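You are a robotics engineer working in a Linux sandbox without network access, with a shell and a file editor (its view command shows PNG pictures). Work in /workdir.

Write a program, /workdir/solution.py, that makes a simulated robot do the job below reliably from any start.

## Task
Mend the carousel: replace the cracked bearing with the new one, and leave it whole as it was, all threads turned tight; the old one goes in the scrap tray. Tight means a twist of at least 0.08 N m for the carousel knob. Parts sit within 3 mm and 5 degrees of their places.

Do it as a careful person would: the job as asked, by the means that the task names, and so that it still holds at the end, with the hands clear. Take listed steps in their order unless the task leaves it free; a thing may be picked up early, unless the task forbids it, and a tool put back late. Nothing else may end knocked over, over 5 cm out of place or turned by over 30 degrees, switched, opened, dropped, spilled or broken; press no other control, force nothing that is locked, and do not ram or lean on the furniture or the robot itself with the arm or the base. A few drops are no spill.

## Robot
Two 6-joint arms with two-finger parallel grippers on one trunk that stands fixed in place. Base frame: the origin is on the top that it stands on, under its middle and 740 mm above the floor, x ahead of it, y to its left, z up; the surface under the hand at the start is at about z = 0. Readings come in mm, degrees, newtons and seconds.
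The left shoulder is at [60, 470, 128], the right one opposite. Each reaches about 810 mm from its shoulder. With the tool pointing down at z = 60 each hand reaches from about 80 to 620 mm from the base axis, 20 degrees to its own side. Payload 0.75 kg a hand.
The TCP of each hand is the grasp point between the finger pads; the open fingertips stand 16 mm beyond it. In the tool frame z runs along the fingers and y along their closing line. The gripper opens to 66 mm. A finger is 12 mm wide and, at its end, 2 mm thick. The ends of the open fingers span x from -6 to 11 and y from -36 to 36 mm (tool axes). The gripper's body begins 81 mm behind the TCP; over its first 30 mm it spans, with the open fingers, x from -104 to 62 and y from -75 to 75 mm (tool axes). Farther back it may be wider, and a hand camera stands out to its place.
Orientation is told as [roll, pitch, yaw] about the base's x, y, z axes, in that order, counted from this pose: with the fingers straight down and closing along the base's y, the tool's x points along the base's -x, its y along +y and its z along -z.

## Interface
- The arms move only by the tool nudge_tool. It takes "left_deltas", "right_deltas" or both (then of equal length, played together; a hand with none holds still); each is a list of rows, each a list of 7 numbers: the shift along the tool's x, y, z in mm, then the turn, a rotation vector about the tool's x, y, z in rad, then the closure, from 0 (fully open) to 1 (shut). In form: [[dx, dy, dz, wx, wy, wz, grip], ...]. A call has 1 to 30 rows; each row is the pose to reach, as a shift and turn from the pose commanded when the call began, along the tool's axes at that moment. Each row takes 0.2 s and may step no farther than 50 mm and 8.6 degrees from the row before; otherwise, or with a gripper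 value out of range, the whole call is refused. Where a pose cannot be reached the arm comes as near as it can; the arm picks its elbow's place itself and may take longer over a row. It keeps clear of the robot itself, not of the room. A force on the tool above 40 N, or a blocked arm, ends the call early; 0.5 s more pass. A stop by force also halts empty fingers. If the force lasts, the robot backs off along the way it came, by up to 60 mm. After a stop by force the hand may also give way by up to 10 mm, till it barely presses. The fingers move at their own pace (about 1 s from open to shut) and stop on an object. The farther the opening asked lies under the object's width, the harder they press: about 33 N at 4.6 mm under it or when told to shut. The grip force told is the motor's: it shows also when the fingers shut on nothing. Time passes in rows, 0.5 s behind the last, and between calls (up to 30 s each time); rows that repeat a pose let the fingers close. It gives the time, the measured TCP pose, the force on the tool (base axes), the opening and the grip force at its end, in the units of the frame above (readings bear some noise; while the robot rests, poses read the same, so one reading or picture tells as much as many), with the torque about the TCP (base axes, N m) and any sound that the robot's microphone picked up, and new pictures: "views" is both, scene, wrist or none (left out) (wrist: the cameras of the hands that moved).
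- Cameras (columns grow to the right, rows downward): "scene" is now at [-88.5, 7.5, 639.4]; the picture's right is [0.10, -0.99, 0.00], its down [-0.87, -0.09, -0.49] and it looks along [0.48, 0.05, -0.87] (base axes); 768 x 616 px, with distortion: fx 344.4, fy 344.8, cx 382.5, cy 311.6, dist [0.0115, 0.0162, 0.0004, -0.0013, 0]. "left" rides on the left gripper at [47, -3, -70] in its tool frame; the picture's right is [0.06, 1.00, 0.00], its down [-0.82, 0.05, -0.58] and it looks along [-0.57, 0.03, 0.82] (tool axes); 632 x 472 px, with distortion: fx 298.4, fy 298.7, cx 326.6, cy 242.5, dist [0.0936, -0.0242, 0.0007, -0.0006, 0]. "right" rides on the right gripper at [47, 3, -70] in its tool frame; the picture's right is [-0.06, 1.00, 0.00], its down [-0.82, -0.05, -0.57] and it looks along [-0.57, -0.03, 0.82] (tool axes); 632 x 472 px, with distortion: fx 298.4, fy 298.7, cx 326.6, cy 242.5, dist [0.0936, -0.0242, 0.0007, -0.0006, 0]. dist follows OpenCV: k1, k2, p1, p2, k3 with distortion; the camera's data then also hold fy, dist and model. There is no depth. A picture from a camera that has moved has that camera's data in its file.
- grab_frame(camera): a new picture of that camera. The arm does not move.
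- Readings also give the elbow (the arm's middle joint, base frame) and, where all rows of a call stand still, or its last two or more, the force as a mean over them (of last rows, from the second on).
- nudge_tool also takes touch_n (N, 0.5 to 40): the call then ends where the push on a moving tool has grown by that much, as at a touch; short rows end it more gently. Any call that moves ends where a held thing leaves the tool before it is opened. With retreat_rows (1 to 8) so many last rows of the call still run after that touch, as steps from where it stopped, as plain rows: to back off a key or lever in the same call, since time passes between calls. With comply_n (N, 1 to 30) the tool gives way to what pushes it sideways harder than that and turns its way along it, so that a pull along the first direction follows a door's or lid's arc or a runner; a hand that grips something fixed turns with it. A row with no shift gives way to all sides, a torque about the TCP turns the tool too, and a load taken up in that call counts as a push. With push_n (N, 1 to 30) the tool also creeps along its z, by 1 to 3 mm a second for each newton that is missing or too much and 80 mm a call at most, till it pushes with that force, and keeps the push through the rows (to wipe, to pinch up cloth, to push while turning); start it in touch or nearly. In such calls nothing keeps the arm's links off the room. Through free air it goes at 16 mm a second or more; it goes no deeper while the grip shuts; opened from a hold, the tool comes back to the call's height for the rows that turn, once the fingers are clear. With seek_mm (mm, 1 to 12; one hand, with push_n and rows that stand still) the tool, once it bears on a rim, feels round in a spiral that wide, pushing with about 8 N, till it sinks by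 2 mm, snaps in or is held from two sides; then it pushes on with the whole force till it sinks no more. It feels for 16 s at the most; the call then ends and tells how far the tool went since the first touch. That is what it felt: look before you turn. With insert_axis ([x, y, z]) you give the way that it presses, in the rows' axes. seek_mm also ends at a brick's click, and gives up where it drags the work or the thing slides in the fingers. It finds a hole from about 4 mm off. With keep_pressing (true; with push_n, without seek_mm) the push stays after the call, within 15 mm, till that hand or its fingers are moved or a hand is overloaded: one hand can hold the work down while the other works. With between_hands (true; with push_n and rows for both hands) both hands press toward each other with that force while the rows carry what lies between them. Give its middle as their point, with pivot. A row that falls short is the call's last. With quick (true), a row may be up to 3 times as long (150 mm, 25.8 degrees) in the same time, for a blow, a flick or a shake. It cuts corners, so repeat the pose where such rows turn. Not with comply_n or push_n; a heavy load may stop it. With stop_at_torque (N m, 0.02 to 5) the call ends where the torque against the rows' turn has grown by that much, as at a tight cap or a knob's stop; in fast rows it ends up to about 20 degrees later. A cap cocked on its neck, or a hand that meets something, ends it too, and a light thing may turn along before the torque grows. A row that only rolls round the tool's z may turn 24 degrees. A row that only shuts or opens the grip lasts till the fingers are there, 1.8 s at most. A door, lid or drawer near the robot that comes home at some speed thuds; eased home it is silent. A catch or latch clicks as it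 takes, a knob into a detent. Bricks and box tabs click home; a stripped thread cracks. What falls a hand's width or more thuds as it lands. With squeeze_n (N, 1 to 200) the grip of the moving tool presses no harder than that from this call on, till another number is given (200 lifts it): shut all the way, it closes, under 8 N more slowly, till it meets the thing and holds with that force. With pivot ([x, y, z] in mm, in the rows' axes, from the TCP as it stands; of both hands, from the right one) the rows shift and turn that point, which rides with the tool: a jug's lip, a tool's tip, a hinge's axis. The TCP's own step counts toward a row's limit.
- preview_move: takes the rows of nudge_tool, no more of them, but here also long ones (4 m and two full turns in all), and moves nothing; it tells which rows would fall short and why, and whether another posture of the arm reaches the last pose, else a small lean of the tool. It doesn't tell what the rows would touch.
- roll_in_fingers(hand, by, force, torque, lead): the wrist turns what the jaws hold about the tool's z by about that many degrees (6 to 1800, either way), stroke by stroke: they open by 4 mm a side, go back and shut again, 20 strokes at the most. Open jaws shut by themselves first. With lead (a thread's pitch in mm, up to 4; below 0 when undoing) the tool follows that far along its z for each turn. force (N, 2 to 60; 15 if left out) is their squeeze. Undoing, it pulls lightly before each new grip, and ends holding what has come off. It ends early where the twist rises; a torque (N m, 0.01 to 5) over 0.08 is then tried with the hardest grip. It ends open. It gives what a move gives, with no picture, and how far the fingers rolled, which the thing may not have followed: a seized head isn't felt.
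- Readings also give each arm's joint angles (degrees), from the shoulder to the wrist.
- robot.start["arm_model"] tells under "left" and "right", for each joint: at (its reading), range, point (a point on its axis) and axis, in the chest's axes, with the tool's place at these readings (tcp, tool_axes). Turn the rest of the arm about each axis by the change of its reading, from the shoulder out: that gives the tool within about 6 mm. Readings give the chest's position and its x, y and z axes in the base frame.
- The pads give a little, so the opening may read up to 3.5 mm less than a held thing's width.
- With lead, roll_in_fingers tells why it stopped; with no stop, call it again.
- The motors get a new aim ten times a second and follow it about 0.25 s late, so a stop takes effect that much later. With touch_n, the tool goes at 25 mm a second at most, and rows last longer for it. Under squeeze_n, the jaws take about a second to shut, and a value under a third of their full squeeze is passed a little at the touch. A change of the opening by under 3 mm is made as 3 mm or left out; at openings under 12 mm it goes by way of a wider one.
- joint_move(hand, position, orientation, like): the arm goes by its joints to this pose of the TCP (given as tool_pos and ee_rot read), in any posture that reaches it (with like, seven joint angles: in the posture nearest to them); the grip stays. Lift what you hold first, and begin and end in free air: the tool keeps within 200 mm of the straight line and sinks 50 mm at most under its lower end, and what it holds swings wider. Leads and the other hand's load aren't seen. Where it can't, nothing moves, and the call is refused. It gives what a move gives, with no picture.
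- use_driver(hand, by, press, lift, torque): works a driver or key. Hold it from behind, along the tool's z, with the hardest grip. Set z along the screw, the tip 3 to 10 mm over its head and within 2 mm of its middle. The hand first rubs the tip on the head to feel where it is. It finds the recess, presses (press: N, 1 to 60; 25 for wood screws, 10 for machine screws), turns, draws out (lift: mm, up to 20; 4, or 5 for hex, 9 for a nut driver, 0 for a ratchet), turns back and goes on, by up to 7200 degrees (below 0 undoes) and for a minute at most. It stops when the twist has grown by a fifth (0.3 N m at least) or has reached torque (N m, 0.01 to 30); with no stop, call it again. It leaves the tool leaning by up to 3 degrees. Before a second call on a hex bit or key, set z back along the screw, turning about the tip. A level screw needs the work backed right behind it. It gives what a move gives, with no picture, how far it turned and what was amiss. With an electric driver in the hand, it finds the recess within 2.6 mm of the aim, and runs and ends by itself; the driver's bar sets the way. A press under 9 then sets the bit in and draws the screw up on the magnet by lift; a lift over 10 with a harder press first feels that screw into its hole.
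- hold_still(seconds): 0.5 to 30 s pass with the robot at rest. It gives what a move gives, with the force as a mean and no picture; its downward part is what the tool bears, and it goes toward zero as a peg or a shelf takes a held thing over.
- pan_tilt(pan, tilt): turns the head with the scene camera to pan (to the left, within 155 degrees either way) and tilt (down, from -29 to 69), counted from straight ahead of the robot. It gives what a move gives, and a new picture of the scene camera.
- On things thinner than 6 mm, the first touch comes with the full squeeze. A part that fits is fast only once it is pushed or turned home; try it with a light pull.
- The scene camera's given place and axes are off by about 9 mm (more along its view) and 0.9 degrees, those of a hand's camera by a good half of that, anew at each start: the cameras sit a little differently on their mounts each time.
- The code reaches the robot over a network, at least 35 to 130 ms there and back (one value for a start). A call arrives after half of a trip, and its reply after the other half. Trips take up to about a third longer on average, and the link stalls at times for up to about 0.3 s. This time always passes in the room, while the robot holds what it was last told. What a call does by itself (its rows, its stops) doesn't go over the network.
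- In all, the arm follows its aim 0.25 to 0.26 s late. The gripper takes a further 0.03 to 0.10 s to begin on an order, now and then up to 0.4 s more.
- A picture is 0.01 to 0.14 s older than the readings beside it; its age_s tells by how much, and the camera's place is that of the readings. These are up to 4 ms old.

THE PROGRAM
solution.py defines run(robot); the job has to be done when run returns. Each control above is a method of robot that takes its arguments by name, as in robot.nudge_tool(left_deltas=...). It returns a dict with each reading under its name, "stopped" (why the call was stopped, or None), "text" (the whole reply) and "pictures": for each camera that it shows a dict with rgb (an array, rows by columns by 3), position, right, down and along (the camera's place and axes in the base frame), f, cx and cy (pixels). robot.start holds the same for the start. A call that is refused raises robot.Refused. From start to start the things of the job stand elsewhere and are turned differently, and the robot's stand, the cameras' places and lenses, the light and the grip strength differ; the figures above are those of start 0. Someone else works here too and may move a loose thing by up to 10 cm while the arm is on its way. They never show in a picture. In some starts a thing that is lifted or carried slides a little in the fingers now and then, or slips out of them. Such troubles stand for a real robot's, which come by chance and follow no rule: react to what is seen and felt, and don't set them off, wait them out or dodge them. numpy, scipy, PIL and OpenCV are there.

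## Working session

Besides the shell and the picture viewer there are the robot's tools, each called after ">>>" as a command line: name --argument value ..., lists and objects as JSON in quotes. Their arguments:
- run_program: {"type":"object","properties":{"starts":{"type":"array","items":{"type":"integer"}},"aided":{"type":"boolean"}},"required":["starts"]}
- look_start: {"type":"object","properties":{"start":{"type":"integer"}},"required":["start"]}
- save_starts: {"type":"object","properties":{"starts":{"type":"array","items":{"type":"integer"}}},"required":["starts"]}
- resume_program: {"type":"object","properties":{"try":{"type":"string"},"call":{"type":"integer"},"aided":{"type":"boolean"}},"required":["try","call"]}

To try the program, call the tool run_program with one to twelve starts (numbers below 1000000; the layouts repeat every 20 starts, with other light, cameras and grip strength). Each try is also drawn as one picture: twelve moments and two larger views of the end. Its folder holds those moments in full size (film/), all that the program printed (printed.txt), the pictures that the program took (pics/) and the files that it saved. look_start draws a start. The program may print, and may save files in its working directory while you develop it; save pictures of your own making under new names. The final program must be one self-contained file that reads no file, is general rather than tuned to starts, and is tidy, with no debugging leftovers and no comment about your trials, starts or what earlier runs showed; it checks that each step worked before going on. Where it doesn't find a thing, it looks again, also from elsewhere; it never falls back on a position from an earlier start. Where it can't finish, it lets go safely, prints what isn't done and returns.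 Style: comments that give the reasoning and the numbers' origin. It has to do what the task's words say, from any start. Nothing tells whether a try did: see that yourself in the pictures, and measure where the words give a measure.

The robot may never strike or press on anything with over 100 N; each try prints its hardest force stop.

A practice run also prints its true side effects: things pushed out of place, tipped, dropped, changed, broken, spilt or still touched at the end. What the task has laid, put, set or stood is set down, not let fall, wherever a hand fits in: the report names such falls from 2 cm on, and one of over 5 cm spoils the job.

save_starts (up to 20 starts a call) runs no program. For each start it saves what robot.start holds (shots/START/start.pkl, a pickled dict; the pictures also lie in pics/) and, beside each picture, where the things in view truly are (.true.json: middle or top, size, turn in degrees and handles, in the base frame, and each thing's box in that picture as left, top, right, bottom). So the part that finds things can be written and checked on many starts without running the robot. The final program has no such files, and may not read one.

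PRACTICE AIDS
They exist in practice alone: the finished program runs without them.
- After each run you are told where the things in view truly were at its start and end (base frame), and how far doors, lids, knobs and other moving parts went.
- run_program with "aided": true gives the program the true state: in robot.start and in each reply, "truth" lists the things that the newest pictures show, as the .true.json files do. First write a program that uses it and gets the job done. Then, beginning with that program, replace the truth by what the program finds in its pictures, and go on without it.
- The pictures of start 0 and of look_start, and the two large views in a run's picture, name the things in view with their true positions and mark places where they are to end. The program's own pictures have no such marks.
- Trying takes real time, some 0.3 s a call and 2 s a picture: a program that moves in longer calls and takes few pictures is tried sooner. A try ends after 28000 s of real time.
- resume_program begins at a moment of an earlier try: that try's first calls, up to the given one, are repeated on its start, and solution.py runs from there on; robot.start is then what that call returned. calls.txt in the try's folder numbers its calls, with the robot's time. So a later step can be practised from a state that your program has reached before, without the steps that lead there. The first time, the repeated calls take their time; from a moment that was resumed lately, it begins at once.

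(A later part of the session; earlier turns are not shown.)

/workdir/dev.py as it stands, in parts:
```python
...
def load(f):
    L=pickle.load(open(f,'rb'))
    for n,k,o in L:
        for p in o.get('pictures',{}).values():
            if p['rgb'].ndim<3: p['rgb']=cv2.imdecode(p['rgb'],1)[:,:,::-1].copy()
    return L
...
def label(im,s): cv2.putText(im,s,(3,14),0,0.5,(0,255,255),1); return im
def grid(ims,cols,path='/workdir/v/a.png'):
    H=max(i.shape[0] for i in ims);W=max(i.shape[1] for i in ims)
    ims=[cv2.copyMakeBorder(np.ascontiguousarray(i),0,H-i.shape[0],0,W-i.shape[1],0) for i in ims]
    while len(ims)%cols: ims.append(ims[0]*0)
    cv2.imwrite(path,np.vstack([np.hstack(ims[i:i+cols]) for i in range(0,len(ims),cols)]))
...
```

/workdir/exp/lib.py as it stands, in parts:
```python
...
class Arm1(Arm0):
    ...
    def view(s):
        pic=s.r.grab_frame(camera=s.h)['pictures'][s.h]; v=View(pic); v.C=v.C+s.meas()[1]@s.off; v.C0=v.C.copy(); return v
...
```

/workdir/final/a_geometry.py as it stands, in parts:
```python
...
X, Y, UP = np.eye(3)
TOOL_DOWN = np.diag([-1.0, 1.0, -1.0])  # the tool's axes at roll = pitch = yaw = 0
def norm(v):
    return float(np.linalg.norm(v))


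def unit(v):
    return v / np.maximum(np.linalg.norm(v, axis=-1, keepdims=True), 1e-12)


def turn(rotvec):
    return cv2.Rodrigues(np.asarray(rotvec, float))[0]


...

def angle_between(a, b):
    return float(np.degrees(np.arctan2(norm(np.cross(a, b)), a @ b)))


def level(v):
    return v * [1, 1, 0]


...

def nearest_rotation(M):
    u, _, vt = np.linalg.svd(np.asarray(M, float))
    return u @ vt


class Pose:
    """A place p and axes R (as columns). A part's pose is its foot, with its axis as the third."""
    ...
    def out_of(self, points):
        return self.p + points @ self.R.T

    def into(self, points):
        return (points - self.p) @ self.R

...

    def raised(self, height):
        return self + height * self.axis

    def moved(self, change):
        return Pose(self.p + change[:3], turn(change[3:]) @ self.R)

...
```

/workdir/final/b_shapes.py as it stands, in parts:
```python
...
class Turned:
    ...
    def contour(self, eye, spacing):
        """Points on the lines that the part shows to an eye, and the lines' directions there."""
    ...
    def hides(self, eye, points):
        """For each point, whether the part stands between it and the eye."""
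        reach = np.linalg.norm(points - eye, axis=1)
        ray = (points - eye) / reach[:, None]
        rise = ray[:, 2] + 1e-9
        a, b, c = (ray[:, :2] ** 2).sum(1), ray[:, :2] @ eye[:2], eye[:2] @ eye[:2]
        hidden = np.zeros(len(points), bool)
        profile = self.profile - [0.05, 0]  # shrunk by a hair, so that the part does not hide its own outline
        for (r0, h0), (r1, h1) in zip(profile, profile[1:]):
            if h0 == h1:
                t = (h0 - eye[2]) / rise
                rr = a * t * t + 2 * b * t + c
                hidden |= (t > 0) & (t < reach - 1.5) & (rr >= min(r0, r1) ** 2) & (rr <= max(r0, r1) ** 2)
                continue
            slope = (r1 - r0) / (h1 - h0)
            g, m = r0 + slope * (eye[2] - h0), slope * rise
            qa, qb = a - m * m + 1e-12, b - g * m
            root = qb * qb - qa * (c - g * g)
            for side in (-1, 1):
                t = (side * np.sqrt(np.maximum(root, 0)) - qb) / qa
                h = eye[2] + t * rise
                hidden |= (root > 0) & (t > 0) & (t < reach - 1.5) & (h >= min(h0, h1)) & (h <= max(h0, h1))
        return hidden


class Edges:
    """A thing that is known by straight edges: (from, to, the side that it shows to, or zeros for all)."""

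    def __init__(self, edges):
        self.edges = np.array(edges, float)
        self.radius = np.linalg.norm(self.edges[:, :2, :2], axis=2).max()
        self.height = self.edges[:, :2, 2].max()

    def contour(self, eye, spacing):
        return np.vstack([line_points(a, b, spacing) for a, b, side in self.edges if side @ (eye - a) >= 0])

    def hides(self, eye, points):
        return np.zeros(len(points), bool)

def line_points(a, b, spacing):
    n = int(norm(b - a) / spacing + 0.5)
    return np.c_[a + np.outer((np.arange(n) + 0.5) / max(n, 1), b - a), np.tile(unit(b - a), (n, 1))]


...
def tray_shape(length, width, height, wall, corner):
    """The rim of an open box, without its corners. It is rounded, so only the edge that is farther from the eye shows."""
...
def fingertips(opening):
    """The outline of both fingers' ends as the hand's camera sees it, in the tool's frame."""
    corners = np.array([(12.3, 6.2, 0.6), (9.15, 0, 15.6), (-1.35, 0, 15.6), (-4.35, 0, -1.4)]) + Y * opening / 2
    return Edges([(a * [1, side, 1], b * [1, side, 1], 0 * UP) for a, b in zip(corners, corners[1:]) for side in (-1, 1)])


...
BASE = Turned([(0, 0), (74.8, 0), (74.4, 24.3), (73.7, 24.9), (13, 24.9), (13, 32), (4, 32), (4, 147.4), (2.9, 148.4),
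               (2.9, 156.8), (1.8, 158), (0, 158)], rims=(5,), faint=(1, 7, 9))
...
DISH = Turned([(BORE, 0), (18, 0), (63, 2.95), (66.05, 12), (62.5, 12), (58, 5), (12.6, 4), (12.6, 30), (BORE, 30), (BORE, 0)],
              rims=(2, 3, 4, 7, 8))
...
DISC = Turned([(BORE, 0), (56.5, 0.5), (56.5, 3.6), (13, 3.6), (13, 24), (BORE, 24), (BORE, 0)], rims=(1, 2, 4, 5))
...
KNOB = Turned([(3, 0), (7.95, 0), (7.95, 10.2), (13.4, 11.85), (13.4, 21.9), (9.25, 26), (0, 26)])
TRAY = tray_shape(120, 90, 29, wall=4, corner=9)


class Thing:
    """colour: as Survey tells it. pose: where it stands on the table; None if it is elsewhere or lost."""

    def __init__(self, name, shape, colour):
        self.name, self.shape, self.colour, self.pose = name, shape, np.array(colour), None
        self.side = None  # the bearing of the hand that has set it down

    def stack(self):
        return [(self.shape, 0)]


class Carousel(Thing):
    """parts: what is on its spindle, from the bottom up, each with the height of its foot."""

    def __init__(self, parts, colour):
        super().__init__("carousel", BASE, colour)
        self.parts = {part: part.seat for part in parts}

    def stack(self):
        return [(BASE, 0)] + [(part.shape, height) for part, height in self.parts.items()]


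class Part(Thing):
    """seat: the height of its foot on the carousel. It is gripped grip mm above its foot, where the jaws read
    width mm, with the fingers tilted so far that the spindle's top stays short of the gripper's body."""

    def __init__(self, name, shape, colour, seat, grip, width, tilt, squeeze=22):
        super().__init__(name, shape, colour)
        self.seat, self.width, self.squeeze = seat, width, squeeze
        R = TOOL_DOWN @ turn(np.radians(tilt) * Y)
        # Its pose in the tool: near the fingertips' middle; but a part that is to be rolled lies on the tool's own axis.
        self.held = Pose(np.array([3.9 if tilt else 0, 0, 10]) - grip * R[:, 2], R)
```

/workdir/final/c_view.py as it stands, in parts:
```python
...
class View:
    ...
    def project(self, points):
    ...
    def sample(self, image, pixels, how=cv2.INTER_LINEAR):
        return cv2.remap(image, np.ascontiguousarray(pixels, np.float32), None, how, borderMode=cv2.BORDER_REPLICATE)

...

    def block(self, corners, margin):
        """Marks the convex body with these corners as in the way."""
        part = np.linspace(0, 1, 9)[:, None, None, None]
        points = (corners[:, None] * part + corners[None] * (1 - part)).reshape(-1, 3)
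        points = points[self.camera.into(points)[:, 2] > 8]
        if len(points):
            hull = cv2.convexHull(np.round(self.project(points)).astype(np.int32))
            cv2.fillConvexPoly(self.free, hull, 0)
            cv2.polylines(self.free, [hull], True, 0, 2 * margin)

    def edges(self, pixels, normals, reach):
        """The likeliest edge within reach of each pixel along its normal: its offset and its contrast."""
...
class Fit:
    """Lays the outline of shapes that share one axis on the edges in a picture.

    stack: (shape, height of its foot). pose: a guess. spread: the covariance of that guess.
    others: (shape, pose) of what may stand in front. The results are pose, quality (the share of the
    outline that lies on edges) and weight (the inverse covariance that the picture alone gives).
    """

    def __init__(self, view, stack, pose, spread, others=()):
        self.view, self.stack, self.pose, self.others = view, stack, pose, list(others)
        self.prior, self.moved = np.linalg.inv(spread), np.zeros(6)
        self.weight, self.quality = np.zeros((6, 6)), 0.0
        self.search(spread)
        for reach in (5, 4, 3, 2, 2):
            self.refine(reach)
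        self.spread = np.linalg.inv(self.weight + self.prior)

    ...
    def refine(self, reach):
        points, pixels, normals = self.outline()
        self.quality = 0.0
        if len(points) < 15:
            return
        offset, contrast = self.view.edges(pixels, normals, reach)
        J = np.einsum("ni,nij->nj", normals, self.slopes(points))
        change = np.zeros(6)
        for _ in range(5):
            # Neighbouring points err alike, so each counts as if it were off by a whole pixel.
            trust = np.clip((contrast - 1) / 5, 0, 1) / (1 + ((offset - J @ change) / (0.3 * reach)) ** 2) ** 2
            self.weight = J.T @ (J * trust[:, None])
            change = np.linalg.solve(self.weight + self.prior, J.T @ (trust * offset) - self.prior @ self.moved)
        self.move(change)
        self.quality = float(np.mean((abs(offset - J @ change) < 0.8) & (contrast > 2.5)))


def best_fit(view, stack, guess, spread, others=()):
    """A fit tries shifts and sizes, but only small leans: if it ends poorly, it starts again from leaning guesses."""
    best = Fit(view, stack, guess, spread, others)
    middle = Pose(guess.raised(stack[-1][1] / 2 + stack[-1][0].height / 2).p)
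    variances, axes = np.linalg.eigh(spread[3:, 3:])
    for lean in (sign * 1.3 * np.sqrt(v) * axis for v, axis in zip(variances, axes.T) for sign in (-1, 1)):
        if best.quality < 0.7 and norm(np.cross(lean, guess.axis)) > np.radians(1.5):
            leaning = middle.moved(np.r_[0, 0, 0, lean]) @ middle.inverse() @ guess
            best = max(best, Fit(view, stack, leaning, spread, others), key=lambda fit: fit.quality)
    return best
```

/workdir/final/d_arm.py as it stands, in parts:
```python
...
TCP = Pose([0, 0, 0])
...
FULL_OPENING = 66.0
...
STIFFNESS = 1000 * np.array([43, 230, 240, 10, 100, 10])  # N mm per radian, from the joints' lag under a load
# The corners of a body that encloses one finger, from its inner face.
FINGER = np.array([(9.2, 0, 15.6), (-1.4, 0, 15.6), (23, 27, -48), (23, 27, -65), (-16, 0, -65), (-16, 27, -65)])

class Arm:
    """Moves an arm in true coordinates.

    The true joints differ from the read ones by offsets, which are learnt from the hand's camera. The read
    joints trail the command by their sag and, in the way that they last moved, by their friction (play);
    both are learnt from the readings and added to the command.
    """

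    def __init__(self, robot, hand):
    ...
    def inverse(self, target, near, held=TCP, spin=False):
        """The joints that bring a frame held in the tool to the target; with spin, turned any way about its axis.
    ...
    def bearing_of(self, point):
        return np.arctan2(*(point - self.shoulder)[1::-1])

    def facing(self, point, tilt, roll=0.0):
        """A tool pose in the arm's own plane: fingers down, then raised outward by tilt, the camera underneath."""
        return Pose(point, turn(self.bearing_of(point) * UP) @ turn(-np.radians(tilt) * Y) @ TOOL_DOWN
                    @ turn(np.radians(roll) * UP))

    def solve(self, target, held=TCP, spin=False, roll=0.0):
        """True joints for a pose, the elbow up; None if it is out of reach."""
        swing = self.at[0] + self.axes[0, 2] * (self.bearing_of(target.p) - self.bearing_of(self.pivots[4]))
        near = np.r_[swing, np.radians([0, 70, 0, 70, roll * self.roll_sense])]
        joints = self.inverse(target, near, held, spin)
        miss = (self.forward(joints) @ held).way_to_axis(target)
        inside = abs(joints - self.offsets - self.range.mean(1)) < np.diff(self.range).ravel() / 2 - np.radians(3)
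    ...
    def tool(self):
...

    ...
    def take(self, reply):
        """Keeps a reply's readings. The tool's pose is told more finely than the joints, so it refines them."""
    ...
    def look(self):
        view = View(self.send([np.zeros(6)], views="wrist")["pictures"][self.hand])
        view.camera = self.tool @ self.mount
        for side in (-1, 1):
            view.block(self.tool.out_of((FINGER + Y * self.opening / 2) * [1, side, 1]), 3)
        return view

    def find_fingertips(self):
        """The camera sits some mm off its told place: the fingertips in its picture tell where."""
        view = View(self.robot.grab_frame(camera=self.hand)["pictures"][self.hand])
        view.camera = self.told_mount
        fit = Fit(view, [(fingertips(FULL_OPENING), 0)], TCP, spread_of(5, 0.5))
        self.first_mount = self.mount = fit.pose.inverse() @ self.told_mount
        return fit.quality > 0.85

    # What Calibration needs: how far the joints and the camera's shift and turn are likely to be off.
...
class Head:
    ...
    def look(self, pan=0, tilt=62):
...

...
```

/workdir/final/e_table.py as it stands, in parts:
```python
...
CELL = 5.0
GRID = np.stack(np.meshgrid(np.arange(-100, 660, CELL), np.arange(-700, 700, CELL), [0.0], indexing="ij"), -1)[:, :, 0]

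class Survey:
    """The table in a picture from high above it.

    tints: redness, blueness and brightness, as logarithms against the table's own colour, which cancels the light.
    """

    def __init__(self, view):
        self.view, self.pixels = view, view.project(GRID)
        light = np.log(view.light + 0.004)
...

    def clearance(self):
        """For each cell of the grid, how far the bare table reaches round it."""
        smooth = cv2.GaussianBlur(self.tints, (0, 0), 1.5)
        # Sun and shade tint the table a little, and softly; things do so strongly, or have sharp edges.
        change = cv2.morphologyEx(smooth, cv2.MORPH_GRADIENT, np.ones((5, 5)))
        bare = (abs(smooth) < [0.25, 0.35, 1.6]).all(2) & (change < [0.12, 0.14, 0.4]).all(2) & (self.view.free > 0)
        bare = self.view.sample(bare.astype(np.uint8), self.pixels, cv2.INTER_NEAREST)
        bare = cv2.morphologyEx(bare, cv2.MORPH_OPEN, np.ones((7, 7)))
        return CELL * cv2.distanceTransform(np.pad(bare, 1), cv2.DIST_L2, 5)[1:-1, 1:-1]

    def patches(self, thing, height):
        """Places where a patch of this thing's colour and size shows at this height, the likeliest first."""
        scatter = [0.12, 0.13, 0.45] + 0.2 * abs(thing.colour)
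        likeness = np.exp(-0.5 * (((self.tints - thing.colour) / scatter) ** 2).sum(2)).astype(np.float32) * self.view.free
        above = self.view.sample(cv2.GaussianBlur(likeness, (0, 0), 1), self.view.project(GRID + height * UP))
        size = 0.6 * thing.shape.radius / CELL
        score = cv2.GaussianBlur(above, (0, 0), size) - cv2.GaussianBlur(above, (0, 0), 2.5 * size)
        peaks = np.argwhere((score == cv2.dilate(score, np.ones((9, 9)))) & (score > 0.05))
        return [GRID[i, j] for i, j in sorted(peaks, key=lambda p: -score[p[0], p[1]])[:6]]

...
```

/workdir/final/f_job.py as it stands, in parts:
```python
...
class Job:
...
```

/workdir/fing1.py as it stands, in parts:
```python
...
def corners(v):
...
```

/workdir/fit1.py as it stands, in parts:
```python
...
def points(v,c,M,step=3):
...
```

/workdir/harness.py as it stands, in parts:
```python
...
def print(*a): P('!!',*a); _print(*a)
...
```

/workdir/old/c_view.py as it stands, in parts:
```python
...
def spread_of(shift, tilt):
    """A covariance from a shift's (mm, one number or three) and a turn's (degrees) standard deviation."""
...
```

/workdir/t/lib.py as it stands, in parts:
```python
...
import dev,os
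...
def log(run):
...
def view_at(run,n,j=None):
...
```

View /workdir/v/a.png

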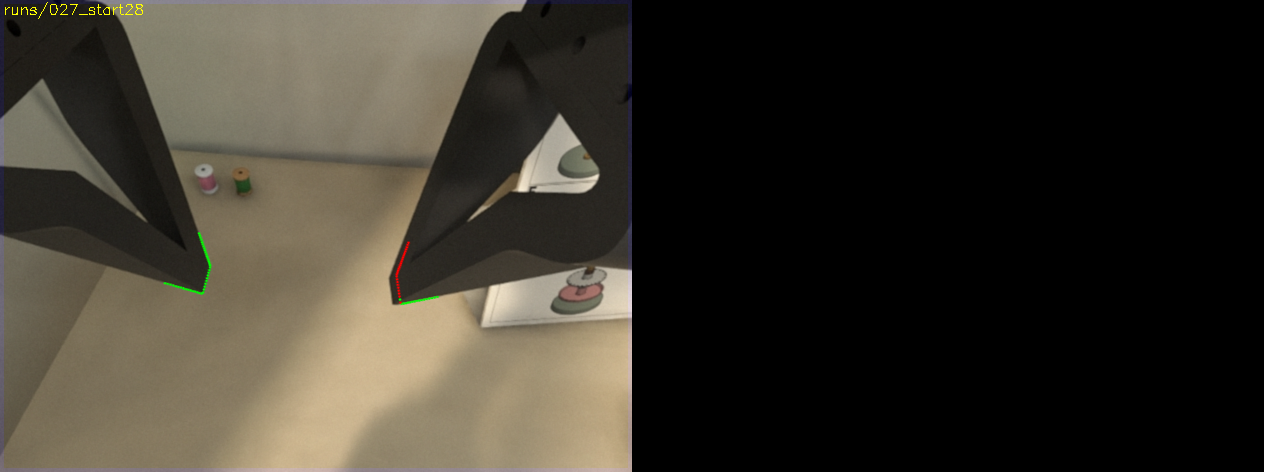

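```bash
cd /workdir && for f in runs/02[46]*/dev.txt; do grep -B9 " sway " $f | grep -E "lower|sway" | cut -c1-150 | sed "s#^#${f:14:2} #"; done
```

```text
31 562   lower 136.8 rel [  0.13  -1.45 136.79] at [252.78  52.35 136.87] aim [252.62  53.79 131.08] F [-3.7  5.2 11.6]
31 564   sway True 2
31 656   lower 157.1 rel [ -0.2    0.77 157.08] at [252.79  53.81 157.73] aim [252.96  53.05 153.95] F [-1.2 -1.9  8.7]
31 659   sway False 3
31 713   lower 156.8 rel [ -0.19   0.64 156.85] at [252.81  53.64 157.69] aim [252.98  53.01 154.14] F [ 1.1 -2.4  4.3]
31 715   sway False 2
34 339   lower 148.2 rel [  0.86   1.21 148.15] at [303.07  53.54 147.7 ] aim [302.21  52.36 142.54] F [-4.1 -4.7  8.4]
34 341   sway True 2
34 636   lower 157.2 rel [ -0.7   -0.31 157.19] at [303.88  53.06 158.04] aim [304.55  53.35 154.14] F [ 1.7 -5.5  2.8]
34 638   sway False 2
39 400   lower 148.8 rel [  0.82  -0.65 148.75] at [308.03 105.61 148.76] aim [307.22 106.25 145.51] F [-0.7  1.4  6.5]
39 402   sway True 2
39 463   lower 147.4 rel [  1.21  -0.62 147.44] at [308.56 105.19 147.75] aim [307.35 105.81 143.31] F [-1.1  1.8 10.3]
39 465   sway True 2
39 469   lower 131.1 rel [  0.26  -0.08 131.07] at [307.62 105.72 131.38] aim [307.37 105.79 124.31] F [-3.   4.8 11.5]
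39 472   sway True 3
39 569   lower 147.6 rel [  0.37  -0.34 147.63] at [308.35 104.79 147.41] aim [307.98 105.15 142.79] F [-1.1  4.7  9.4]
39 571   sway True 2
40 350   lower 147.5 rel [ -0.5    1.52 147.5 ] at [297.11 153.98 148.04] aim [297.62 152.48 143.54] F [1.3 0.9 3.6]
40 352   sway True 2
40 569   lower 147.0 rel [  0.54  -0.79 147.04] at [299.43 153.06 146.96] aim [298.88 153.86 142.92] F [-2.9  1.3  8.6]
40 571   sway True 2
42 429   lower 149.1 rel [ -0.75  -1.76 149.12] at [249.25 148.61 149.3 ] aim [249.99 150.38 143.19] F [-0.5  3.7  9. ]
42 431   sway True 2
42 628   lower 158.0 rel [  0.68  -0.26 157.96] at [251.49 149.67 158.36] aim [250.78 149.93 153.7 ] F [ 0.5 -0.8  9.2]
42 633   sway True 5
42 867   lower 157.9 rel [  0.41  -0.14 157.9 ] at [251.54 149.49 158.28] aim [251.12 149.64 153.68] F [-0.8 -0.2 10.1]
42 871   sway True 4
42 890   lower 158.7 rel [  0.47  -0.63 158.75] at [251.6  149.   159.12] aim [251.12 149.64 153.68] F [-1.3 -0.2  9.7]
42 893   sway True 3
44 368   lower 89.4 rel [ 0.65  1.25 89.4 ] at [201.7   51.6   90.92] aim [201.07  50.37  83.52] F [-2.2 -9.1  9.1]
44 370   sway True 2
44 374   lower 58.4 rel [ 0.93  1.25 58.38] at [202.08  51.69  59.91] aim [201.16  50.45  55.52] F [-3.  -7.2  8.1]
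44 377   sway True 3
45 428   lower 146.8 rel [ -0.18   2.29 146.85] at [241.36 102.53 147.17] aim [241.56 100.24 140.82] F [1.8 0.4 4.2]
45 430   sway True 2
45 595   lower 136.9 rel [  0.33  -0.41 136.9 ] at [241.54  99.06 137.37] aim [241.17  99.48 131.47] F [-3.   4.7  9.9]
45 602   sway False 7
45 681   lower 156.9 rel [  1.42  -2.03 156.93] at [242.61  97.44 157.35] aim [241.16  99.47 150.93] F [-1.6  2.1  9. ]
45 683   sway True 2
45 689   lower 136.8 rel [ -0.38  -0.4  136.82] at [240.73  99.06 137.25] aim [241.08  99.46 131.43] F [-1.8  4.7  9.5]
45 696   sway False 7
45 750   lower 149.1 rel [ -0.08  -0.4  149.14] at [241.23  99.   149.58] aim [241.29  99.41 145.94] F [-3.4  3.6  9.5]
45 757   sway False 7
45 810   lower 156.9 rel [  1.24  -1.   156.92] at [242.39  99.03 157.46] aim [241.13 100.01 153.55] F [-2.   1.7  8.9]
45 812   sway True 2
46 694   lower 158.1 rel [  0.1    0.52 158.11] at [257.1    0.31 158.35] aim [257.    -0.21 153.54] F [1.9 5.4 3.6]
46 697   sway False 3
46 709   lower 158.5 rel [ -0.03  -1.01 158.46] at [256.97  -1.21 158.7 ] aim [257.    -0.21 153.54] F [1.8 5.9 3.5]
46 712   sway False 3
```

```bash
cd /workdir && awk '$1>=570 && $1<=700' runs/026_start45/dev.txt | grep -vE "spot|find" | cut -c1-190 | grep -E "hold|go|lower|sway|settle|!!" | head -70
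```

```text
574   settle 1 [ 0.75 -0.17  0.07] [ 0.06 -0.03  0.  ] q [ 36. -24. 161.   1.  14.  -2.]
576       go [241.74 337.67  45.58] lag [-0.92  0.01 -0.88] F [ 0.   0.5 -4.2]
577   hold earring disc w 25.2 q [0.71 0.71] in [-0.36  0.   -0.68] d [-0.55  0.01 -0.11] 0.0 at [241.93 336.77  19.29] [([253.0, 336.0, 31.0], -59.0, 0, 577)]
581   hold earring disc w 25.2 q [0.69 0.69 0.38 0.29] in [-0.91  0.01 -0.79] d [ 0.06  0.03 -0.  ] -0.1 at [240.27  98.52 172.52] [([250.0, 98.0, 184.0], -86.0, 0, 581)]
585   settle 4 [ 0.93  0.5  -0.18] [0.04 0.18 0.  ] q [ 65.  -5. 107.  -1.  49.   1.]
586       go [241.01 100.43 184.11] lag [-0.83 -1.08  1.24] F [-0.1 -1.4  0.6]
587       go [241.   100.44 181.61] lag [-0.72 -0.47  0.76] F [-0.7  0.1  0.3]
588       go [240.98 100.44 179.11] lag [-0.59 -0.57  1.06] F [-0.4 -0.7  0.1]
589       go [240.97 100.45 176.61] lag [-0.66 -0.36  1.36] F [-0.1 -1.1  1.2]
590       go [240.96 100.45 174.11] lag [-0.62 -0.45  1.05] F [-1.4  1.4  5.1]
591       go [240.94 100.46 171.61] lag [-0.28 -0.77  2.92] F [-1.1  1.4  3.9]
592       go [240.93 100.47 169.11] lag [ 0.24 -0.54  0.95] F [-0.4 -0.7  0.7]
593       go [240.92 100.47 166.61] lag [ 0.16 -0.24  1.75] F [ 0.9 -1.6  0.1]
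594       go [240.9  100.48 164.11] lag [0.18 0.07 1.47] F [-0.3  0.1  1.9]
595       go [240.86 100.49 157.11] lag [ 0.2  -0.25  5.89] F [-3.   4.7  9.9]
595   lower 136.9 rel [  0.33  -0.41 136.9 ] at [241.54  99.06 137.37] aim [241.17  99.48 131.47] F [-3.   4.7  9.9]
596       go [247.32 104.62 155.04] lag [-6.51 -4.22  7.76] F [-3.8  1.7  9.2]
597       go [233.7   97.92 155.08] lag [7.34 2.01 7.73] F [1.6 3.5 9.1]
598       go [252.94 107.52 155.09] lag [-12.48  -7.03   7.38] F [-7.8  3.1  9.5]
599       go [227.97  95.24 155.15] lag [12.72  4.57  7.08] F [4.7 4.8 7.6]
600       go [239.78 102.79 153.58] lag [ 0.86 -2.57  8.11] F [-0.6 -0.1  6.7]
601       go [241.28  99.66 156.5 ] lag [-0.22  0.69  5.02] F [-5.4  9.6  4.5]
602       go [240.86 100.49 157.11] lag [ 0.09 -0.13  4.42] F [-2.6  4.3 -3.8]
602   sway False 7
602 !! Trouble: the earring disc does not go onto the spindle.
606       go [241.09 100.39 199.11] lag [-0.53 -0.03 -2.75] F [-0.4 -0.3 -3.4]
610   hold earring disc w 24.8 q [0.56 0.71] in [-0.85  0.04 -0.79] d [ 1.62 -0.06 -1.38] 5.5 at [108.79 231.45  25.23] [([118.0, 231.0, 37.0], -95.0, 6, 610)]
611   settle 1 [1.6  0.88 0.3 ] [ 0.22 -0.3  -0.  ] q [ 78. -22. 160.   3.   7.  -4.]
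612       go [109.7  231.5   29.04] lag [-1.53  0.21  0.11] F [-0.8 -0.9  1. ]
613       go [109.7  231.5   27.04] lag [-1.55 -0.02  0.57] F [ 0.5 -0.8  1.3]
614       go [109.7  231.5   25.04] lag [-1.91 -0.9   1.03] F [ 0.7 -0.7  2.5]
615       go [109.7  231.5   23.04] lag [-1.25 -1.7   2.44] F [-0.8  1.5  7.6]
616       go [109.7  231.5   21.04] lag [-0.83 -3.08  3.97] F [-1.   3.  10.7]
617       go [109.7  231.5   19.04] lag [-0.5  -4.82  5.49] F [ 0.4  4.4 13.6]
617   lower -0.5 rel [-0.45 -5.45 -0.46] at [109.55 224.55  -0.46] aim [110. 230.  -6.] F [ 0.4  4.4 13.6]
638 !! Trouble: the earring disc is not where it was.
668   settle 2 [ 0.01 -0.   -0.65] [-0.02 -0.23  0.  ] q [ 56. -21. 158.  27.  17. -46.]
670       go [160.3  261.35  45.03] lag [ 0.13  1.42 -1.24] F [-0.6  0.4 -3.9]
671   hold earring disc w 24.8 q [0.69 0.68 0.37 0.42] in [-0.34  0.   -0.6 ] d [-0.9  -0.02 -0.31] -0.4 at [160.65 261.12  18.62] [([171.0, 260.0, 31.0], -98.0, 0, 671)]
675   hold earring disc w 24.8 q [0.69 0.69 0.44 0.43] in [-1.24 -0.02 -0.91] d [ 0.08  0.02 -0.16] 0.1 at [240.35  99.02 173.5 ] [([250.0, 99.0, 185.0], -79.0, 1, 675)]
677   settle 2 [-0.19  0.11 -0.94] [ 0.06 -0.04 -0.  ] q [ 64.  -5. 107.  -1.  50.   2.]
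678       go [240.79 100.55 183.68] lag [ 0.46 -0.27  1.12] F [-0.9  0.4  0.3]
679       go [240.78 100.55 181.18] lag [ 0.78 -0.46  2.12] F [-1.7  2.2  6.6]
680       go [240.77 100.55 178.68] lag [ 1.02 -0.97  4.28] F [-1.6  3.2  8.4]
681       go [240.76 100.55 176.18] lag [ 1.35 -1.71  6.41] F [-1.6  2.1  9. ]
681   lower 156.9 rel [  1.42  -2.03 156.93] at [242.61  97.44 157.35] aim [241.16  99.47 150.93] F [-1.6  2.1  9. ]
682       go [247.55 104.74 174.1 ] lag [-5.48 -3.63  2.02] F [-2.5 -2.7  1.7]
683       go [240.76 100.55 176.18] lag [ 0.23 -0.92  0.86] F [-1.4  1.6 -3.1]
683   sway True 2
684       go [240.75 100.55 173.68] lag [ 0.49 -0.92  0.91] F [ 1.5 -0.7  0.2]
685       go [240.74 100.55 171.18] lag [-0.45 -0.69  0.91] F [0.8 0.1 0.2]
686       go [240.73 100.55 168.68] lag [-0.47 -0.56  1.28] F [1.  0.2 1.5]
687       go [240.72 100.55 166.18] lag [-0.44 -0.44  1.28] F [0.5 0.  0.7]
688       go [240.71 100.55 163.68] lag [-0.33 -0.21  1.01] F [-0.6  2.1  1.6]
689       go [240.68 100.54 156.68] lag [-0.5  -0.21  5.81] F [-1.8  4.7  9.5]
689   lower 136.8 rel [ -0.38  -0.4  136.82] at [240.73  99.06 137.25] aim [241.08  99.46 131.43] F [-1.8  4.7  9.5]
690       go [247.13 104.66 154.63] lag [-7.12 -4.07  7.58] F [-5.9  1.8  9.1]
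691       go [233.49  97.97 154.64] lag [6.9  2.34 7.5 ] F [0.6 6.2 9.8]
692       go [252.75 107.55 154.68] lag [-12.56  -6.6    7.12] F [-7.2  1.7  9.2]
693       go [227.76  95.29 154.71] lag [12.87  5.07  7.14] F [5.6 4.4 7.2]
694       go [239.6  102.84 153.16] lag [ 0.71 -2.11  8.39] F [-0.7  0.5  8.2]
695       go [241.07  99.7  156.07] lag [-0.01  0.39  5.38] F [-6.  10.8  4.7]
696       go [240.68 100.54 156.68] lag [ 0.26 -0.05  4.51] F [-2.2  2.8  2.5]
696   sway False 7
696 !! Trouble: the earring disc does not go onto the spindle.
700       go [240.85 100.56 198.68] lag [-0.08 -0.6  -3.83] F [-0.2 -0.2 -4.5]
```

```bash
cd /workdir && rm -rf final_bak3 && cp -r final final_bak3 && cp harness.py final_bak3/harness.py.txt && python - <<'E'
import re
p='final/a_geometry.py'; s=open(p).read()
s=s.replace('''def angle_between(a, b):
    return float(np.degrees(np.arctan2(norm(np.cross(a, b)), a @ b)))


''','')
s=s.replace('''def nearest_rotation(M):''','''def upright_in_tool(tilt):
    """The axes, in the tool's frame, of what stands upright while the fingers point down and tilt degrees outward."""
    return TOOL_DOWN @ turn(np.radians(tilt) * Y)


def nearest_rotation(M):''')
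s=s.replace('''    def raised(self, height):''','''    def leaning(self):
        return np.degrees(np.arccos(np.clip(self.axis[2], -1, 1)))

    def raised(self, height):''')
open(p,'w').write(s)

p='final/b_shapes.py'; s=open(p).read()
s=s.replace('''        return hidden


class Edges:''','''        return hidden

    def distance(self, points):
        """From each point to the part's surface."""
        arms = np.c_[np.hypot(points[:, 0], points[:, 1]), points[:, 2]][:, None] - self.profile[:-1]
        steps = np.diff(self.profile, axis=0)
        along = np.clip((arms * steps).sum(2) / (steps * steps).sum(1), 0, 1)
        return np.linalg.norm(arms - along[..., None] * steps, axis=2).min(1)

    def depth(self, up):
        """How far the part reaches down under its foot, if this direction of its own is up."""
        return (self.profile @ [np.hypot(up[0], up[1]), -up[2]]).max()


class Edges:''')
s=s.replace('''def line_points(a, b, spacing):''','''class Tray(Edges):
    """An open box. Its rim is rounded, so only the edge that is farther from the eye shows, and no corner."""

    def __init__(self, length, width, height, wall, corner):
        self.half, self.wall, edges = np.array([length, width]) / 2, wall, []
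        for out, far, half in ((X, length, width), (-X, length, width), (Y, width, length), (-Y, width, length)):
            outer, along = out * far / 2 + height * UP, np.cross(UP, out) * (half / 2 - corner)
            edges += [(middle - along, middle + along, side) for middle, side in ((outer, -out), (outer - wall * out, out))]
        super().__init__(edges)

    def outside(self, points):
        return (abs(points[..., :2]) - self.half).max(-1)

    def distance(self, points):
        return np.maximum(abs(self.outside(points) + self.wall / 2) - self.wall / 2, points[:, 2] - self.height)


def line_points(a, b, spacing):''')
s=re.sub(r'def tray_shape.*?return Edges\(edges\)\n\n\n','',s,flags=re.S)
s=s.replace('TRAY = tray_shape(','TRAY = Tray(')
s=s[:s.index('class Thing:')]+'''class Thing:
    """colour: as Survey tells it. stands: whether it is known to stand or lie free, at its pose."""

    def __init__(self, name, shape, colour):
        self.name, self.shape, self.colour = name, shape, np.array(colour)
        self.pose, self.stands = None, False

    def stack(self):
        return [(self.shape, 0)]

    def bodies(self):
        return [(shape, self.pose.raised(height)) for shape, height in self.stack()]


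class Carousel(Thing):
    """parts: what is on its spindle, from the bottom up, each with the height of its foot."""

    def __init__(self, parts, colour):
        super().__init__("carousel", BASE, colour)
        self.parts = {part: part.seat for part in parts}

    def stack(self):
        return [(BASE, 0)] + [(part.shape, height) for part, height in self.parts.items()]

    def floors(self):
        """(radius, height) of the surfaces on which a fallen part can come to rest, the spindle's shoulder last."""
        plates = {BASE: 24.9, DISH: 4.5, DISC: 3.6}
        return [(shape.radius, height + plates[shape]) for shape, height in self.stack() if shape in plates] + [(10, 150)]


class Part(Thing):
    """seat: the height of its foot on the carousel. It is gripped grip mm above its foot, where the jaws read
    width mm, with the fingers tilted so far that the spindle's top stays short of the gripper's body.
    leans: the angles at which it can lie after a fall."""

    def __init__(self, name, shape, colour, seat, grip, width, tilt, leans=(90,)):
        super().__init__(name, shape, colour)
        self.seat, self.grip, self.width, self.tilt, self.leans = seat, grip, width, tilt, leans
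        R = upright_in_tool(tilt)
        self.held = Pose((PADS if tilt else PADS * UP) - grip * R[:, 2], R)  # to be rolled, it lies on the tool's own axis
        self.arm = None  # the arm that takes it off the spindle and puts it on
        self.side = None  # the bearing of the hand that has set it down

    def rests(self, place):
        """The poses in which it can rest with its middle over this place."""
        poses = [Pose(place)]
        for lean in self.leans:
            for azimuth in np.radians(np.arange(0, 360 if lean < 180 else 1, 15)):
                R = turn(azimuth * UP) @ turn(np.radians(lean) * Y)
                poses.append(Pose(place + self.shape.depth(R[2]) * UP - level(R[:, 2]) * self.shape.height / 2, R))
        return poses
'''
s=s.replace('''TRAY = Tray(120, 90, 29, wall=4, corner=9)
''','''TRAY = Tray(120, 90, 29, wall=4, corner=9)
PADS = np.array([3.9, 0, 10])  # where a part is gripped, in the tool's frame: near the fingertips' middle
''')
open(p,'w').write(s)
E
grep -n "Part(" final/f_job.py | head -2; cat t/tray2.py
```

```text
17:        self.old = Part("cracked bearing", BEARING, (0.31, -0.57, -1.0), seat=32, grip=10.5, width=34.3, tilt=45, squeeze=35)
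18:        self.new = Part("new bearing", BEARING, (-0.17, 0.34, 0.8), seat=32, grip=10.5, width=34.3, tilt=45, squeeze=35)
from lib import *
def mk(P,key):
    edges=[]
    for out, far, half in ((X, 120, 90), (-X, 120, 90), (Y, 90, 120), (-Y, 90, 120)):
        foot, along = out * far / 2, np.cross(UP, out) * (half / 2 - 9)
        for middle, side in [(foot-P['f']*out, out)]*key+[ (foot + P['h'] * UP-P['o']*out, -out), (foot + P['h'] * UP - P['w'] * out, out)]:
            edges.append((middle - along, middle + along, side))
    return [(Edges(edges),0)]
for key in (0,1):
  fits=[]; P=dict(f=0,h=29,o=0,w=3.5)
  for run in ['023_start10','024_start31','024_start34','024_start37','024_start38']:
    for l in open(f'runs/{run}/dev.txt'):
        if 'sight r scrap tray' in l:
            n=int(l.split()[0]); j,a,v=view_at(run,n); t=truth(run,n)['scrap tray']
            oth=[(BEARING,a.tool@j.old.held)] if a.opening<40 else []
            fr=j.carousel.pose.p[:2]-truth(run,n)['marble carousel base']['centre'][:2]
            f=Fit(v,mk(P,key),Pose([*(t['centre'][:2]+fr),0],turn(np.radians(t['yaw'])*UP)),spread_of([3,3,1.5],[.5,.5,2]),oth); v.maps=[]; fits.append((f,key))
  ba(fits,P,mk,['o','w','h']+['f']*key,10,0.3)
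  print(np.round([f.pose.p[2] for f,_ in fits],1))
  grid([overlay(f.view,[f],2,crop=(400,400)) for f,_ in fits],4)
```

```bash
cd /workdir && python - <<'E'
p='final/c_view.py'; s=open(p).read()
s=s[:s.index('def best_fit')]+'''def best_fit(view, stack, guess, spread, others=(), good=0.7):
    """A fit tries shifts and sizes, but only small leans, and may catch on wrong edges. While it ends poorly,
    it starts again from leaning guesses, and then from where the best has ended."""
    best = Fit(view, stack, guess, spread, others)
    variances, axes = np.linalg.eigh(spread[3:, 3:])
    leans = [sign * 1.3 * np.sqrt(v) * axis for v, axis in zip(variances, axes.T) for sign in (-1, 1)]
    leans = [lean for lean in leans if norm(np.cross(lean, guess.axis)) > np.radians(1.5)]
    for _ in range(3):
        middle = Pose(guess.raised(stack[-1][1] / 2 + stack[-1][0].height / 2).p)
        for lean in [0 * UP] + leans:
            if best.quality < good:
                leaning = middle.moved(np.r_[0, 0, 0, lean]) @ middle.inverse() @ guess
                best = max(best, Fit(view, stack, leaning, spread, others), key=lambda fit: fit.quality)
        guess = best.pose
    return best
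'''
s=s.replace('''    def block(self, corners, margin):
        """Marks the convex body with these corners as in the way."""
        part = np.linspace(0, 1, 9)[:, None, None, None]
        points = (corners[:, None] * part + corners[None] * (1 - part)).reshape(-1, 3)
        points = points[self.camera.into(points)[:, 2] > 8]
        if len(points):
            hull = cv2.convexHull(np.round(self.project(points)).astype(np.int32))
            cv2.fillConvexPoly(self.free, hull, 0)
            cv2.polylines(self.free, [hull], True, 0, 2 * margin)
''','''    def covered_by(self, points, margin):
        """The pixels that a convex body of these points covers, with a margin of so many more."""
        mask, points = np.zeros_like(self.free), points[self.camera.into(points)[:, 2] > 8]
        if len(points):
            hull = cv2.convexHull(np.round(self.project(points)).astype(np.int32))
            cv2.fillConvexPoly(mask, hull, 1)
            cv2.polylines(mask, [hull], True, 1, 2 * margin)
        return mask > 0
''')
s=s.replace('''    others: (shape, pose) of what may stand in front. The results are pose, quality (the share of the
    outline that lies on edges) and weight (the inverse covariance that the picture alone gives).''','''    others: (shape, pose) of what may stand in front. The results are pose, quality (the share of the
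    outline that lies on edges), score (the same with clear edges counting more, to choose between guesses)
    and weight (the inverse covariance that the picture alone gives).''')
s=s.replace("self.weight, self.quality = np.zeros((6, 6)), 0.0","self.weight, self.quality, self.score = np.zeros((6, 6)), 0.0, 0.0")
s=s.replace("        self.quality = 0.0\n        if len","        self.quality = self.score = 0.0\n        if len")
s=s.replace('''        self.quality = float(np.mean((abs(offset - J @ change) < 0.8) & (contrast > 2.5)))
''','''        on_edge = (abs(offset - J @ change) < 0.8) & (contrast > 2.5)
        self.quality, self.score = on_edge.mean(), (on_edge * np.minimum(contrast / 10, 1)).mean()
''')
open(p,'w').write(s)

p='final/d_arm.py'; s=open(p).read()
a=s.index('# The corners of a body that encloses one finger'); b=s.index('class Arm:')
s=s[:a]+'''ARM_LENGTH = 600.0  # from the shoulder to the wrist's bend, with the elbow not quite straight


def solid(near, far, counts):
    """Points that fill a body between two cross-sections, each given as (x from, x to, y from, y to, z)."""
    sections = np.linspace(near, far, counts[2])
    return np.array([(x, y, z) for x0, x1, y0, y1, z in sections
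                     for x in np.linspace(x0, x1, counts[0]) for y in np.linspace(y0, y1, counts[1])])


# The hand in the tool's frame: one finger from its inner face; and the camera, the body with its overhang, and the wrist.
FINGER = np.vstack([solid((-1.4, 9.2, 0, 3, 15.6), (-13, 23, 0, 27, -48), (4, 3, 12)),
                    solid((-16, 23, 0, 27, -56), (-16, 23, 0, 27, -65), (4, 3, 2))])
BODY = np.vstack([solid((30, 64, -21, 21, -58), (30, 77, -21, 21, -77), (4, 4, 2)),
                  solid((-30, 62, -75, 75, -81), (-30, 62, -75, 75, -111), (7, 11, 2)),
                  solid((-104, -45, -25, 25, -81), (-104, -45, -25, 25, -121), (5, 4, 2)),
                  solid((-40, 40, -40, 40, -140), (-40, 40, -40, 40, -260), (4, 4, 5))])


def fingers(opening):
    return [(FINGER + Y * opening / 2) * [1, side, 1] for side in (-1, 1)]


'''+s[b:]
s=s.replace('''        for side in (-1, 1):
            view.block(self.tool.out_of((FINGER + Y * self.opening / 2) * [1, side, 1]), 3)
''','''        for finger in fingers(self.opening):
            view.free[view.covered_by(self.tool.out_of(finger), 3)] = 0
''')
s=s.replace('''        fit = Fit(view, [(fingertips(FULL_OPENING), 0)], TCP, spread_of(5, 0.5))
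        self.first_mount = self.mount = fit.pose.inverse() @ self.told_mount
        return fit.quality > 0.85
''','''        fit = best_fit(view, [(fingertips(FULL_OPENING), 0)], TCP, spread_of([5, 5, 7], 0.5), good=0.9)
        self.first_mount = self.mount = fit.pose.inverse() @ self.told_mount
        return fit.quality > 0.85
''')
s=s.replace('''        return Pose(point, turn(self.bearing_of(point) * UP) @ turn(-np.radians(tilt) * Y) @ TOOL_DOWN
                    @ turn(np.radians(roll) * UP))

    def solve(self, target, held=TCP, spin=False, roll=0.0):
        """True joints for a pose, the elbow up; None if it is out of reach."""
        swing = self.at[0] + self.axes[0, 2] * (self.bearing_of(target.p) - self.bearing_of(self.pivots[4]))
        near = np.r_[swing, np.radians([0, 70, 0, 70, roll * self.roll_sense])]
        joints = self.inverse(target, near, held, spin)
''','''        return Pose(point, turn(self.bearing_of(point) * UP) @ upright_in_tool(tilt).T @ turn(np.radians(roll) * UP))

    def drawn_in(self, tool):
        """This pose of the tool, brought nearer to the shoulder as far as the arm's length demands."""
        wrist = tool.out_of(self.home.into(self.pivots[4])) - self.shoulder
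        return tool + min(np.sqrt(ARM_LENGTH ** 2 - wrist[2] ** 2) - norm(level(wrist)), 0) * unit(level(wrist))

    def solve(self, target, held=TCP, spin=False):
        """True joints for a pose, the elbow up; None if it is out of reach."""
        swing = self.at[0] + self.axes[0, 2] * (self.bearing_of(target.p) - self.bearing_of(self.pivots[4]))
        closing = (target @ held.inverse()).R[:, 1] @ self.facing(target.p, 0).R
        roll = 0 if spin else np.arctan2(-closing[0], closing[1])
        joints = self.inverse(target, np.r_[swing, np.radians([0, 70, 0, 70]), roll * self.roll_sense], held, spin)
''')
open(p,'w').write(s)
E
cat > t/cal2.py <<'E'
from lib import *
class R: pass
rng=np.random.default_rng(0); res=[]
for d in [f[:-8] for f in sorted(glob.glob('runs/027*/log.pkl'))]:
    L=pickle.load(open(d+'/log.pkl','rb'))[:32]
    for n,k,o in L:
        for p in o.get('pictures',{}).values(): p['rgb']=cv2.imdecode(p['rgb'],1)[:,:,::-1].copy() if p['rgb'].ndim<3 else p['rgb']
    r=R(); r.start=L[0][2]; j=Job(r); s=d[5:]
    c=[t for t in L[7][2]['truth'] if 'base' in t['name']][0]['centre']
    for a,n in zip(j.arms,(5,6)):
        r.grab_frame=lambda camera:L[n][2]; s+=f' {a.find_fingertips()}'
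    for n in range(9,len(L)):
        o=L[n][2]
        if L[n][1].get('views')=='wrist':
            a=j.arms['right' in o['pictures']]; a.take(o); a.send=lambda *x,**k:o; v=a.look()
            t=time.time(); f=best_fit(v,j.carousel.stack(),Pose([c[0]+rng.normal()*14,c[1]+rng.normal()*14,0]),spread_of(20,3)); s+=f' {f.quality:.2f}'; res.append(time.time()-t)
    print(s)
print(np.mean(res),np.max(res))
a=j.arms[0]; print(norm(a.pivots[2]-a.pivots[1]),norm(a.pivots[4]-a.pivots[2]),a.home.into(a.pivots[4]),np.degrees(a.range))
E
sed -i 's/, squeeze=35)/)/' final/f_job.py; ./py t/cal2.py
```

```text
Traceback (most recent call last):
  File "/workdir/t/cal2.py", line 9, in <module>
    c=[t for t in L[7][2]['truth'] if 'base' in t['name']][0]['centre']
      ~~~~~~~~~~~~~~~~~~~~~~~~~~~~~~~~~~~~~~~~~~~~~~~~~~~~^^^
IndexError: list index out of range
```

```bash
cd /workdir && sed -i "s#for t in L\[7\]\[2\]\['truth'\] if#for l in L[:9] for t in l[2].get('truth') or [] if#" t/cal2.py; ./py t/cal2.py
```

```text
027_start21 True True 0.79 0.81 0.79 0.83 0.79 0.81 0.81 0.76 0.75 0.88
027_start22 True True 0.82 0.72 0.82 0.76
027_start23 True True 0.85 0.83 0.76 0.80 0.81 0.78 0.84 0.77 0.88 0.72
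027_start24 True True 0.79 0.80 0.77 0.82 0.79 0.79 0.83 0.82 0.82 0.75
027_start25 True True 0.83 0.84 0.81 0.85 0.84 0.84 0.82 0.82 0.79 0.71
027_start26 True True 0.81 0.83 0.85 0.78 0.84 0.83 0.87 0.88 0.88 0.74
027_start27 True True 0.78 0.82 0.82 0.79 0.84 0.84 0.83 0.85 0.74 0.94
027_start28 True True 0.83 0.82 0.73 0.74 0.73 0.83 0.75 0.75 0.83 0.89
027_start29 True True 0.84 0.82 0.78 0.75 0.77 0.79 0.80 0.80 0.75 0.76
027_start30 True True 0.84 0.75 0.76 0.78 0.80 0.82 0.82 0.84 0.80 0.92
0.48327062738702653 1.703157901763916
305.8364595662198 300.0713248546086 [  -0.14   -0.07 -199.75] [[-175.  175.]
 [-104.   70.]
 [   2.  178.]
 [-175.  175.]
 [-105.  126.]
 [-175.  175.]]
```

```bash
cd /workdir && python - <<'E'
p='final/d_arm.py'; s=open(p).read()
a=s.index('def solid('); b=s.index('def fingers(')
s=s[:a]+'''def box(*spans):
    """Points that fill a box; each span is (from, to, count)."""
    return np.stack(np.meshgrid(*[np.linspace(*span) for span in spans]), -1).reshape(-1, 3)


# Points of the hand in the tool's frame: along the edges of one finger, from its inner face;
# and in the camera, the gripper's body, its overhang and the wrist.
FINGER = np.linspace([(9.2, 0, 15.6)] * 2 + [(-1.4, 0, 15.6)] * 2,
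                     [(23, 27, -48), (23, 27, -65), (-16, 27, -65), (-16, 0, -65)], 13).reshape(-1, 3)
BODY = np.vstack([box((30, 70, 4), (-21, 21, 4), (-58, -77, 2)), box((-30, 62, 7), (-75, 75, 11), (-81, -111, 2)),
                  box((-104, -45, 5), (-25, 25, 4), (-81, -111, 2)), box((-40, 40, 4), (-40, 40, 4), (-135, -235, 5))])


'''+s[b:]
open(p,'w').write(s)

p='final/e_table.py'; s=open(p).read()
a=s.index('    def clearance(self):'); b=s.index('    def patches(')
s=s[:a]+'''    def clearance(self, known):
        """For each cell of the grid, how far it is from any thing but the known ones; below zero within one."""
        smooth = cv2.GaussianBlur(self.tints, (0, 0), 1.5)
        # Sun and shade tint the table a little, and softly; things do so strongly, or have sharp edges.
        change = cv2.morphologyEx(smooth, cv2.MORPH_GRADIENT, np.ones((5, 5)))
        bare = (abs(smooth) < [0.25, 0.35, 1.6]).all(2) & (change < [0.12, 0.14, 0.4]).all(2) & (self.view.free > 0)
        for shape, pose in (body for thing in known for body in thing.bodies()):
            outline = pose.out_of(shape.contour(pose.into(self.view.camera.p), 5)[:, :3])
            bare |= self.view.covered_by(np.vstack([outline, level(outline)]) if shape is TRAY else outline, 9)
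        bare = self.view.sample(bare.astype(np.uint8), self.pixels, cv2.INTER_NEAREST)
        _, labels = cv2.connectedComponents(cv2.morphologyEx(np.pad(bare, 1), cv2.MORPH_OPEN, np.ones((7, 7))))
        table = (labels == np.bincount(labels[labels > 0], minlength=2).argmax()).astype(np.uint8)  # not the leaflet's blanks
        return CELL * (cv2.distanceTransform(table, cv2.DIST_L2, 5) - cv2.distanceTransform(1 - table, cv2.DIST_L2, 5))[1:-1, 1:-1]

'''+s[b:]
s=s.replace('''class Survey:''','''def read_map(values, points):
    return map_coordinates(values, (points - GRID[0, 0])[:, :2].T / CELL, order=1, mode="nearest")


class Survey:''')
open(p,'w').write(s)
E
cat > t/clr.py <<'E'
from lib import *
ims=[]
for run in sys.argv[1:]:
    for l in open(f'runs/{run}/dev.txt'):
        if '!! DROP' in l and ('collar' in l or 'knob' in l):
            n=int(l.split()[0])-1; j,h,v=view_at(run,n); S=Survey(v); known=[t for t in j.things if t.pose is not None]
            c=S.clearance(known); top=v.sample(v.rgb,S.pixels)[:,:,::-1].copy(); top[c<0]=top[c<0]*[.6,.6,1]+[0,0,0]; top[abs(c+40)<2.6]=(255,0,0); top[abs(c-70)<2.6]=(0,200,0)
            ims.append(label(np.ascontiguousarray(cv2.resize(top,None,fx=1.6,fy=1.6)[::-1,::-1]),f'{run[-2:]} {n}')); break
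grid(ims,3)
E
./py t/clr.py 027_start2{1,3,4,5,6,7,8,9} 027_start30; grep -h "DROP" runs/027*/dev.txt | cut -c1-120
```

```text
158 !! DROP carousel knob row 27 at [355. 357.  13.] tilt 64 from axis 263 seen 158
186 !! DROP walnut collar row 0 at [327.  80. 122.] tilt 180 from axis 34 seen 186
235 !! DROP earring disc row 24 at [144.  27.  12.] tilt 0 from axis 172 seen 235
263 !! DROP spacer sleeve row 0 at [311.  97. 165.] tilt 44 from axis 11 seen 263
296 !! DROP ring dish row 14 at [238. 281.  15.] tilt 0 from axis 191 seen 296
175 !! DROP carousel knob row 1 at [370.  37.  14.] tilt 90 from axis 94 seen 175
204 !! DROP walnut collar row 15 at [290. 384.   6.] tilt 180 from axis 284 seen 204
254 !! DROP earring disc row 24 at [292. 520.  12.] tilt 0 from axis 420 seen 254
285 !! DROP spacer sleeve row 1 at [299. 100.  95.] tilt 0 from axis 1 seen 285
345 !! DROP ring dish row 0 at [300. 100.  63.] tilt 0 from axis 1 seen 345
150 !! DROP carousel knob row 8 at [334. 137.  13.] tilt 180 from axis 157 seen 150
179 !! DROP walnut collar row 8 at [272. 150.   6.] tilt 0 from axis 120 seen 179
215 !! DROP earring disc row 20 at [ 20. 222.  12.] tilt 0 from axis 248 seen 215
251 !! DROP spacer sleeve row 22 at [303. 302.  17.] tilt 0 from axis 269 seen 251
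140 !! DROP carousel knob row 19 at [ 62. 130.  14.] tilt 90 from axis 185 seen 140
176 !! DROP walnut collar row 29 at [336. 426.   6.] tilt 0 from axis 330 seen 176
208 !! DROP earring disc row 1 at [245. 110. 124.] tilt 0 from axis 1 seen 208
149 !! DROP carousel knob row 4 at [ 340. -107.   13.] tilt 62 from axis 139 seen 149
178 !! DROP walnut collar row 15 at [ 462. -227.    6.] tilt 0 from axis 310 seen 178
205 !! DROP earring disc row 13 at [ 435. -206.   19.] tilt 7 from axis 276 seen 205
242 !! DROP spacer sleeve row 16 at [  94. -108.    8.] tilt 90 from axis 188 seen 242
291 !! DROP ring dish row 24 at [ 284. -624.   15.] tilt 0 from axis 623 seen 291
152 !! DROP carousel knob row 1 at [347. 228.  13.] tilt 180 from axis 91 seen 152
187 !! DROP walnut collar row 23 at [385. 409.   6.] tilt 0 from axis 273 seen 187
223 !! DROP earring disc row 13 at [263. 323.  12.] tilt 0 from axis 177 seen 223
252 !! DROP spacer sleeve row 11 at [408. 470.   8.] tilt 90 from axis 338 seen 252
283 !! DROP ring dish row 2 at [300. 151.  63.] tilt 0 from axis 1 seen 283
149 !! DROP carousel knob row 29 at [311. 493.  13.] tilt 180 from axis 438 seen 149
181 !! DROP walnut collar row 2 at [255.  59. 142.] tilt 0 from axis 1 seen 181
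239 !! DROP earring disc row 0 at [254.  59. 124.] tilt 0 from axis 0 seen 239
155 !! DROP carousel knob row 20 at [204. 521.  13.] tilt 62 from axis 432 seen 155
189 !! DROP walnut collar row 20 at [-349.   47. -734.] tilt 180 from axis 651 seen 189
160 !! DROP carousel knob row 25 at [276. 192.  13.] tilt 180 from axis 143 seen 160
199 !! DROP walnut collar row 25 at [281. 383.   6.] tilt 0 from axis 333 seen 199
231 !! DROP earring disc row 0 at [249.  52. 124.] tilt 0 from axis 0 seen 231
```

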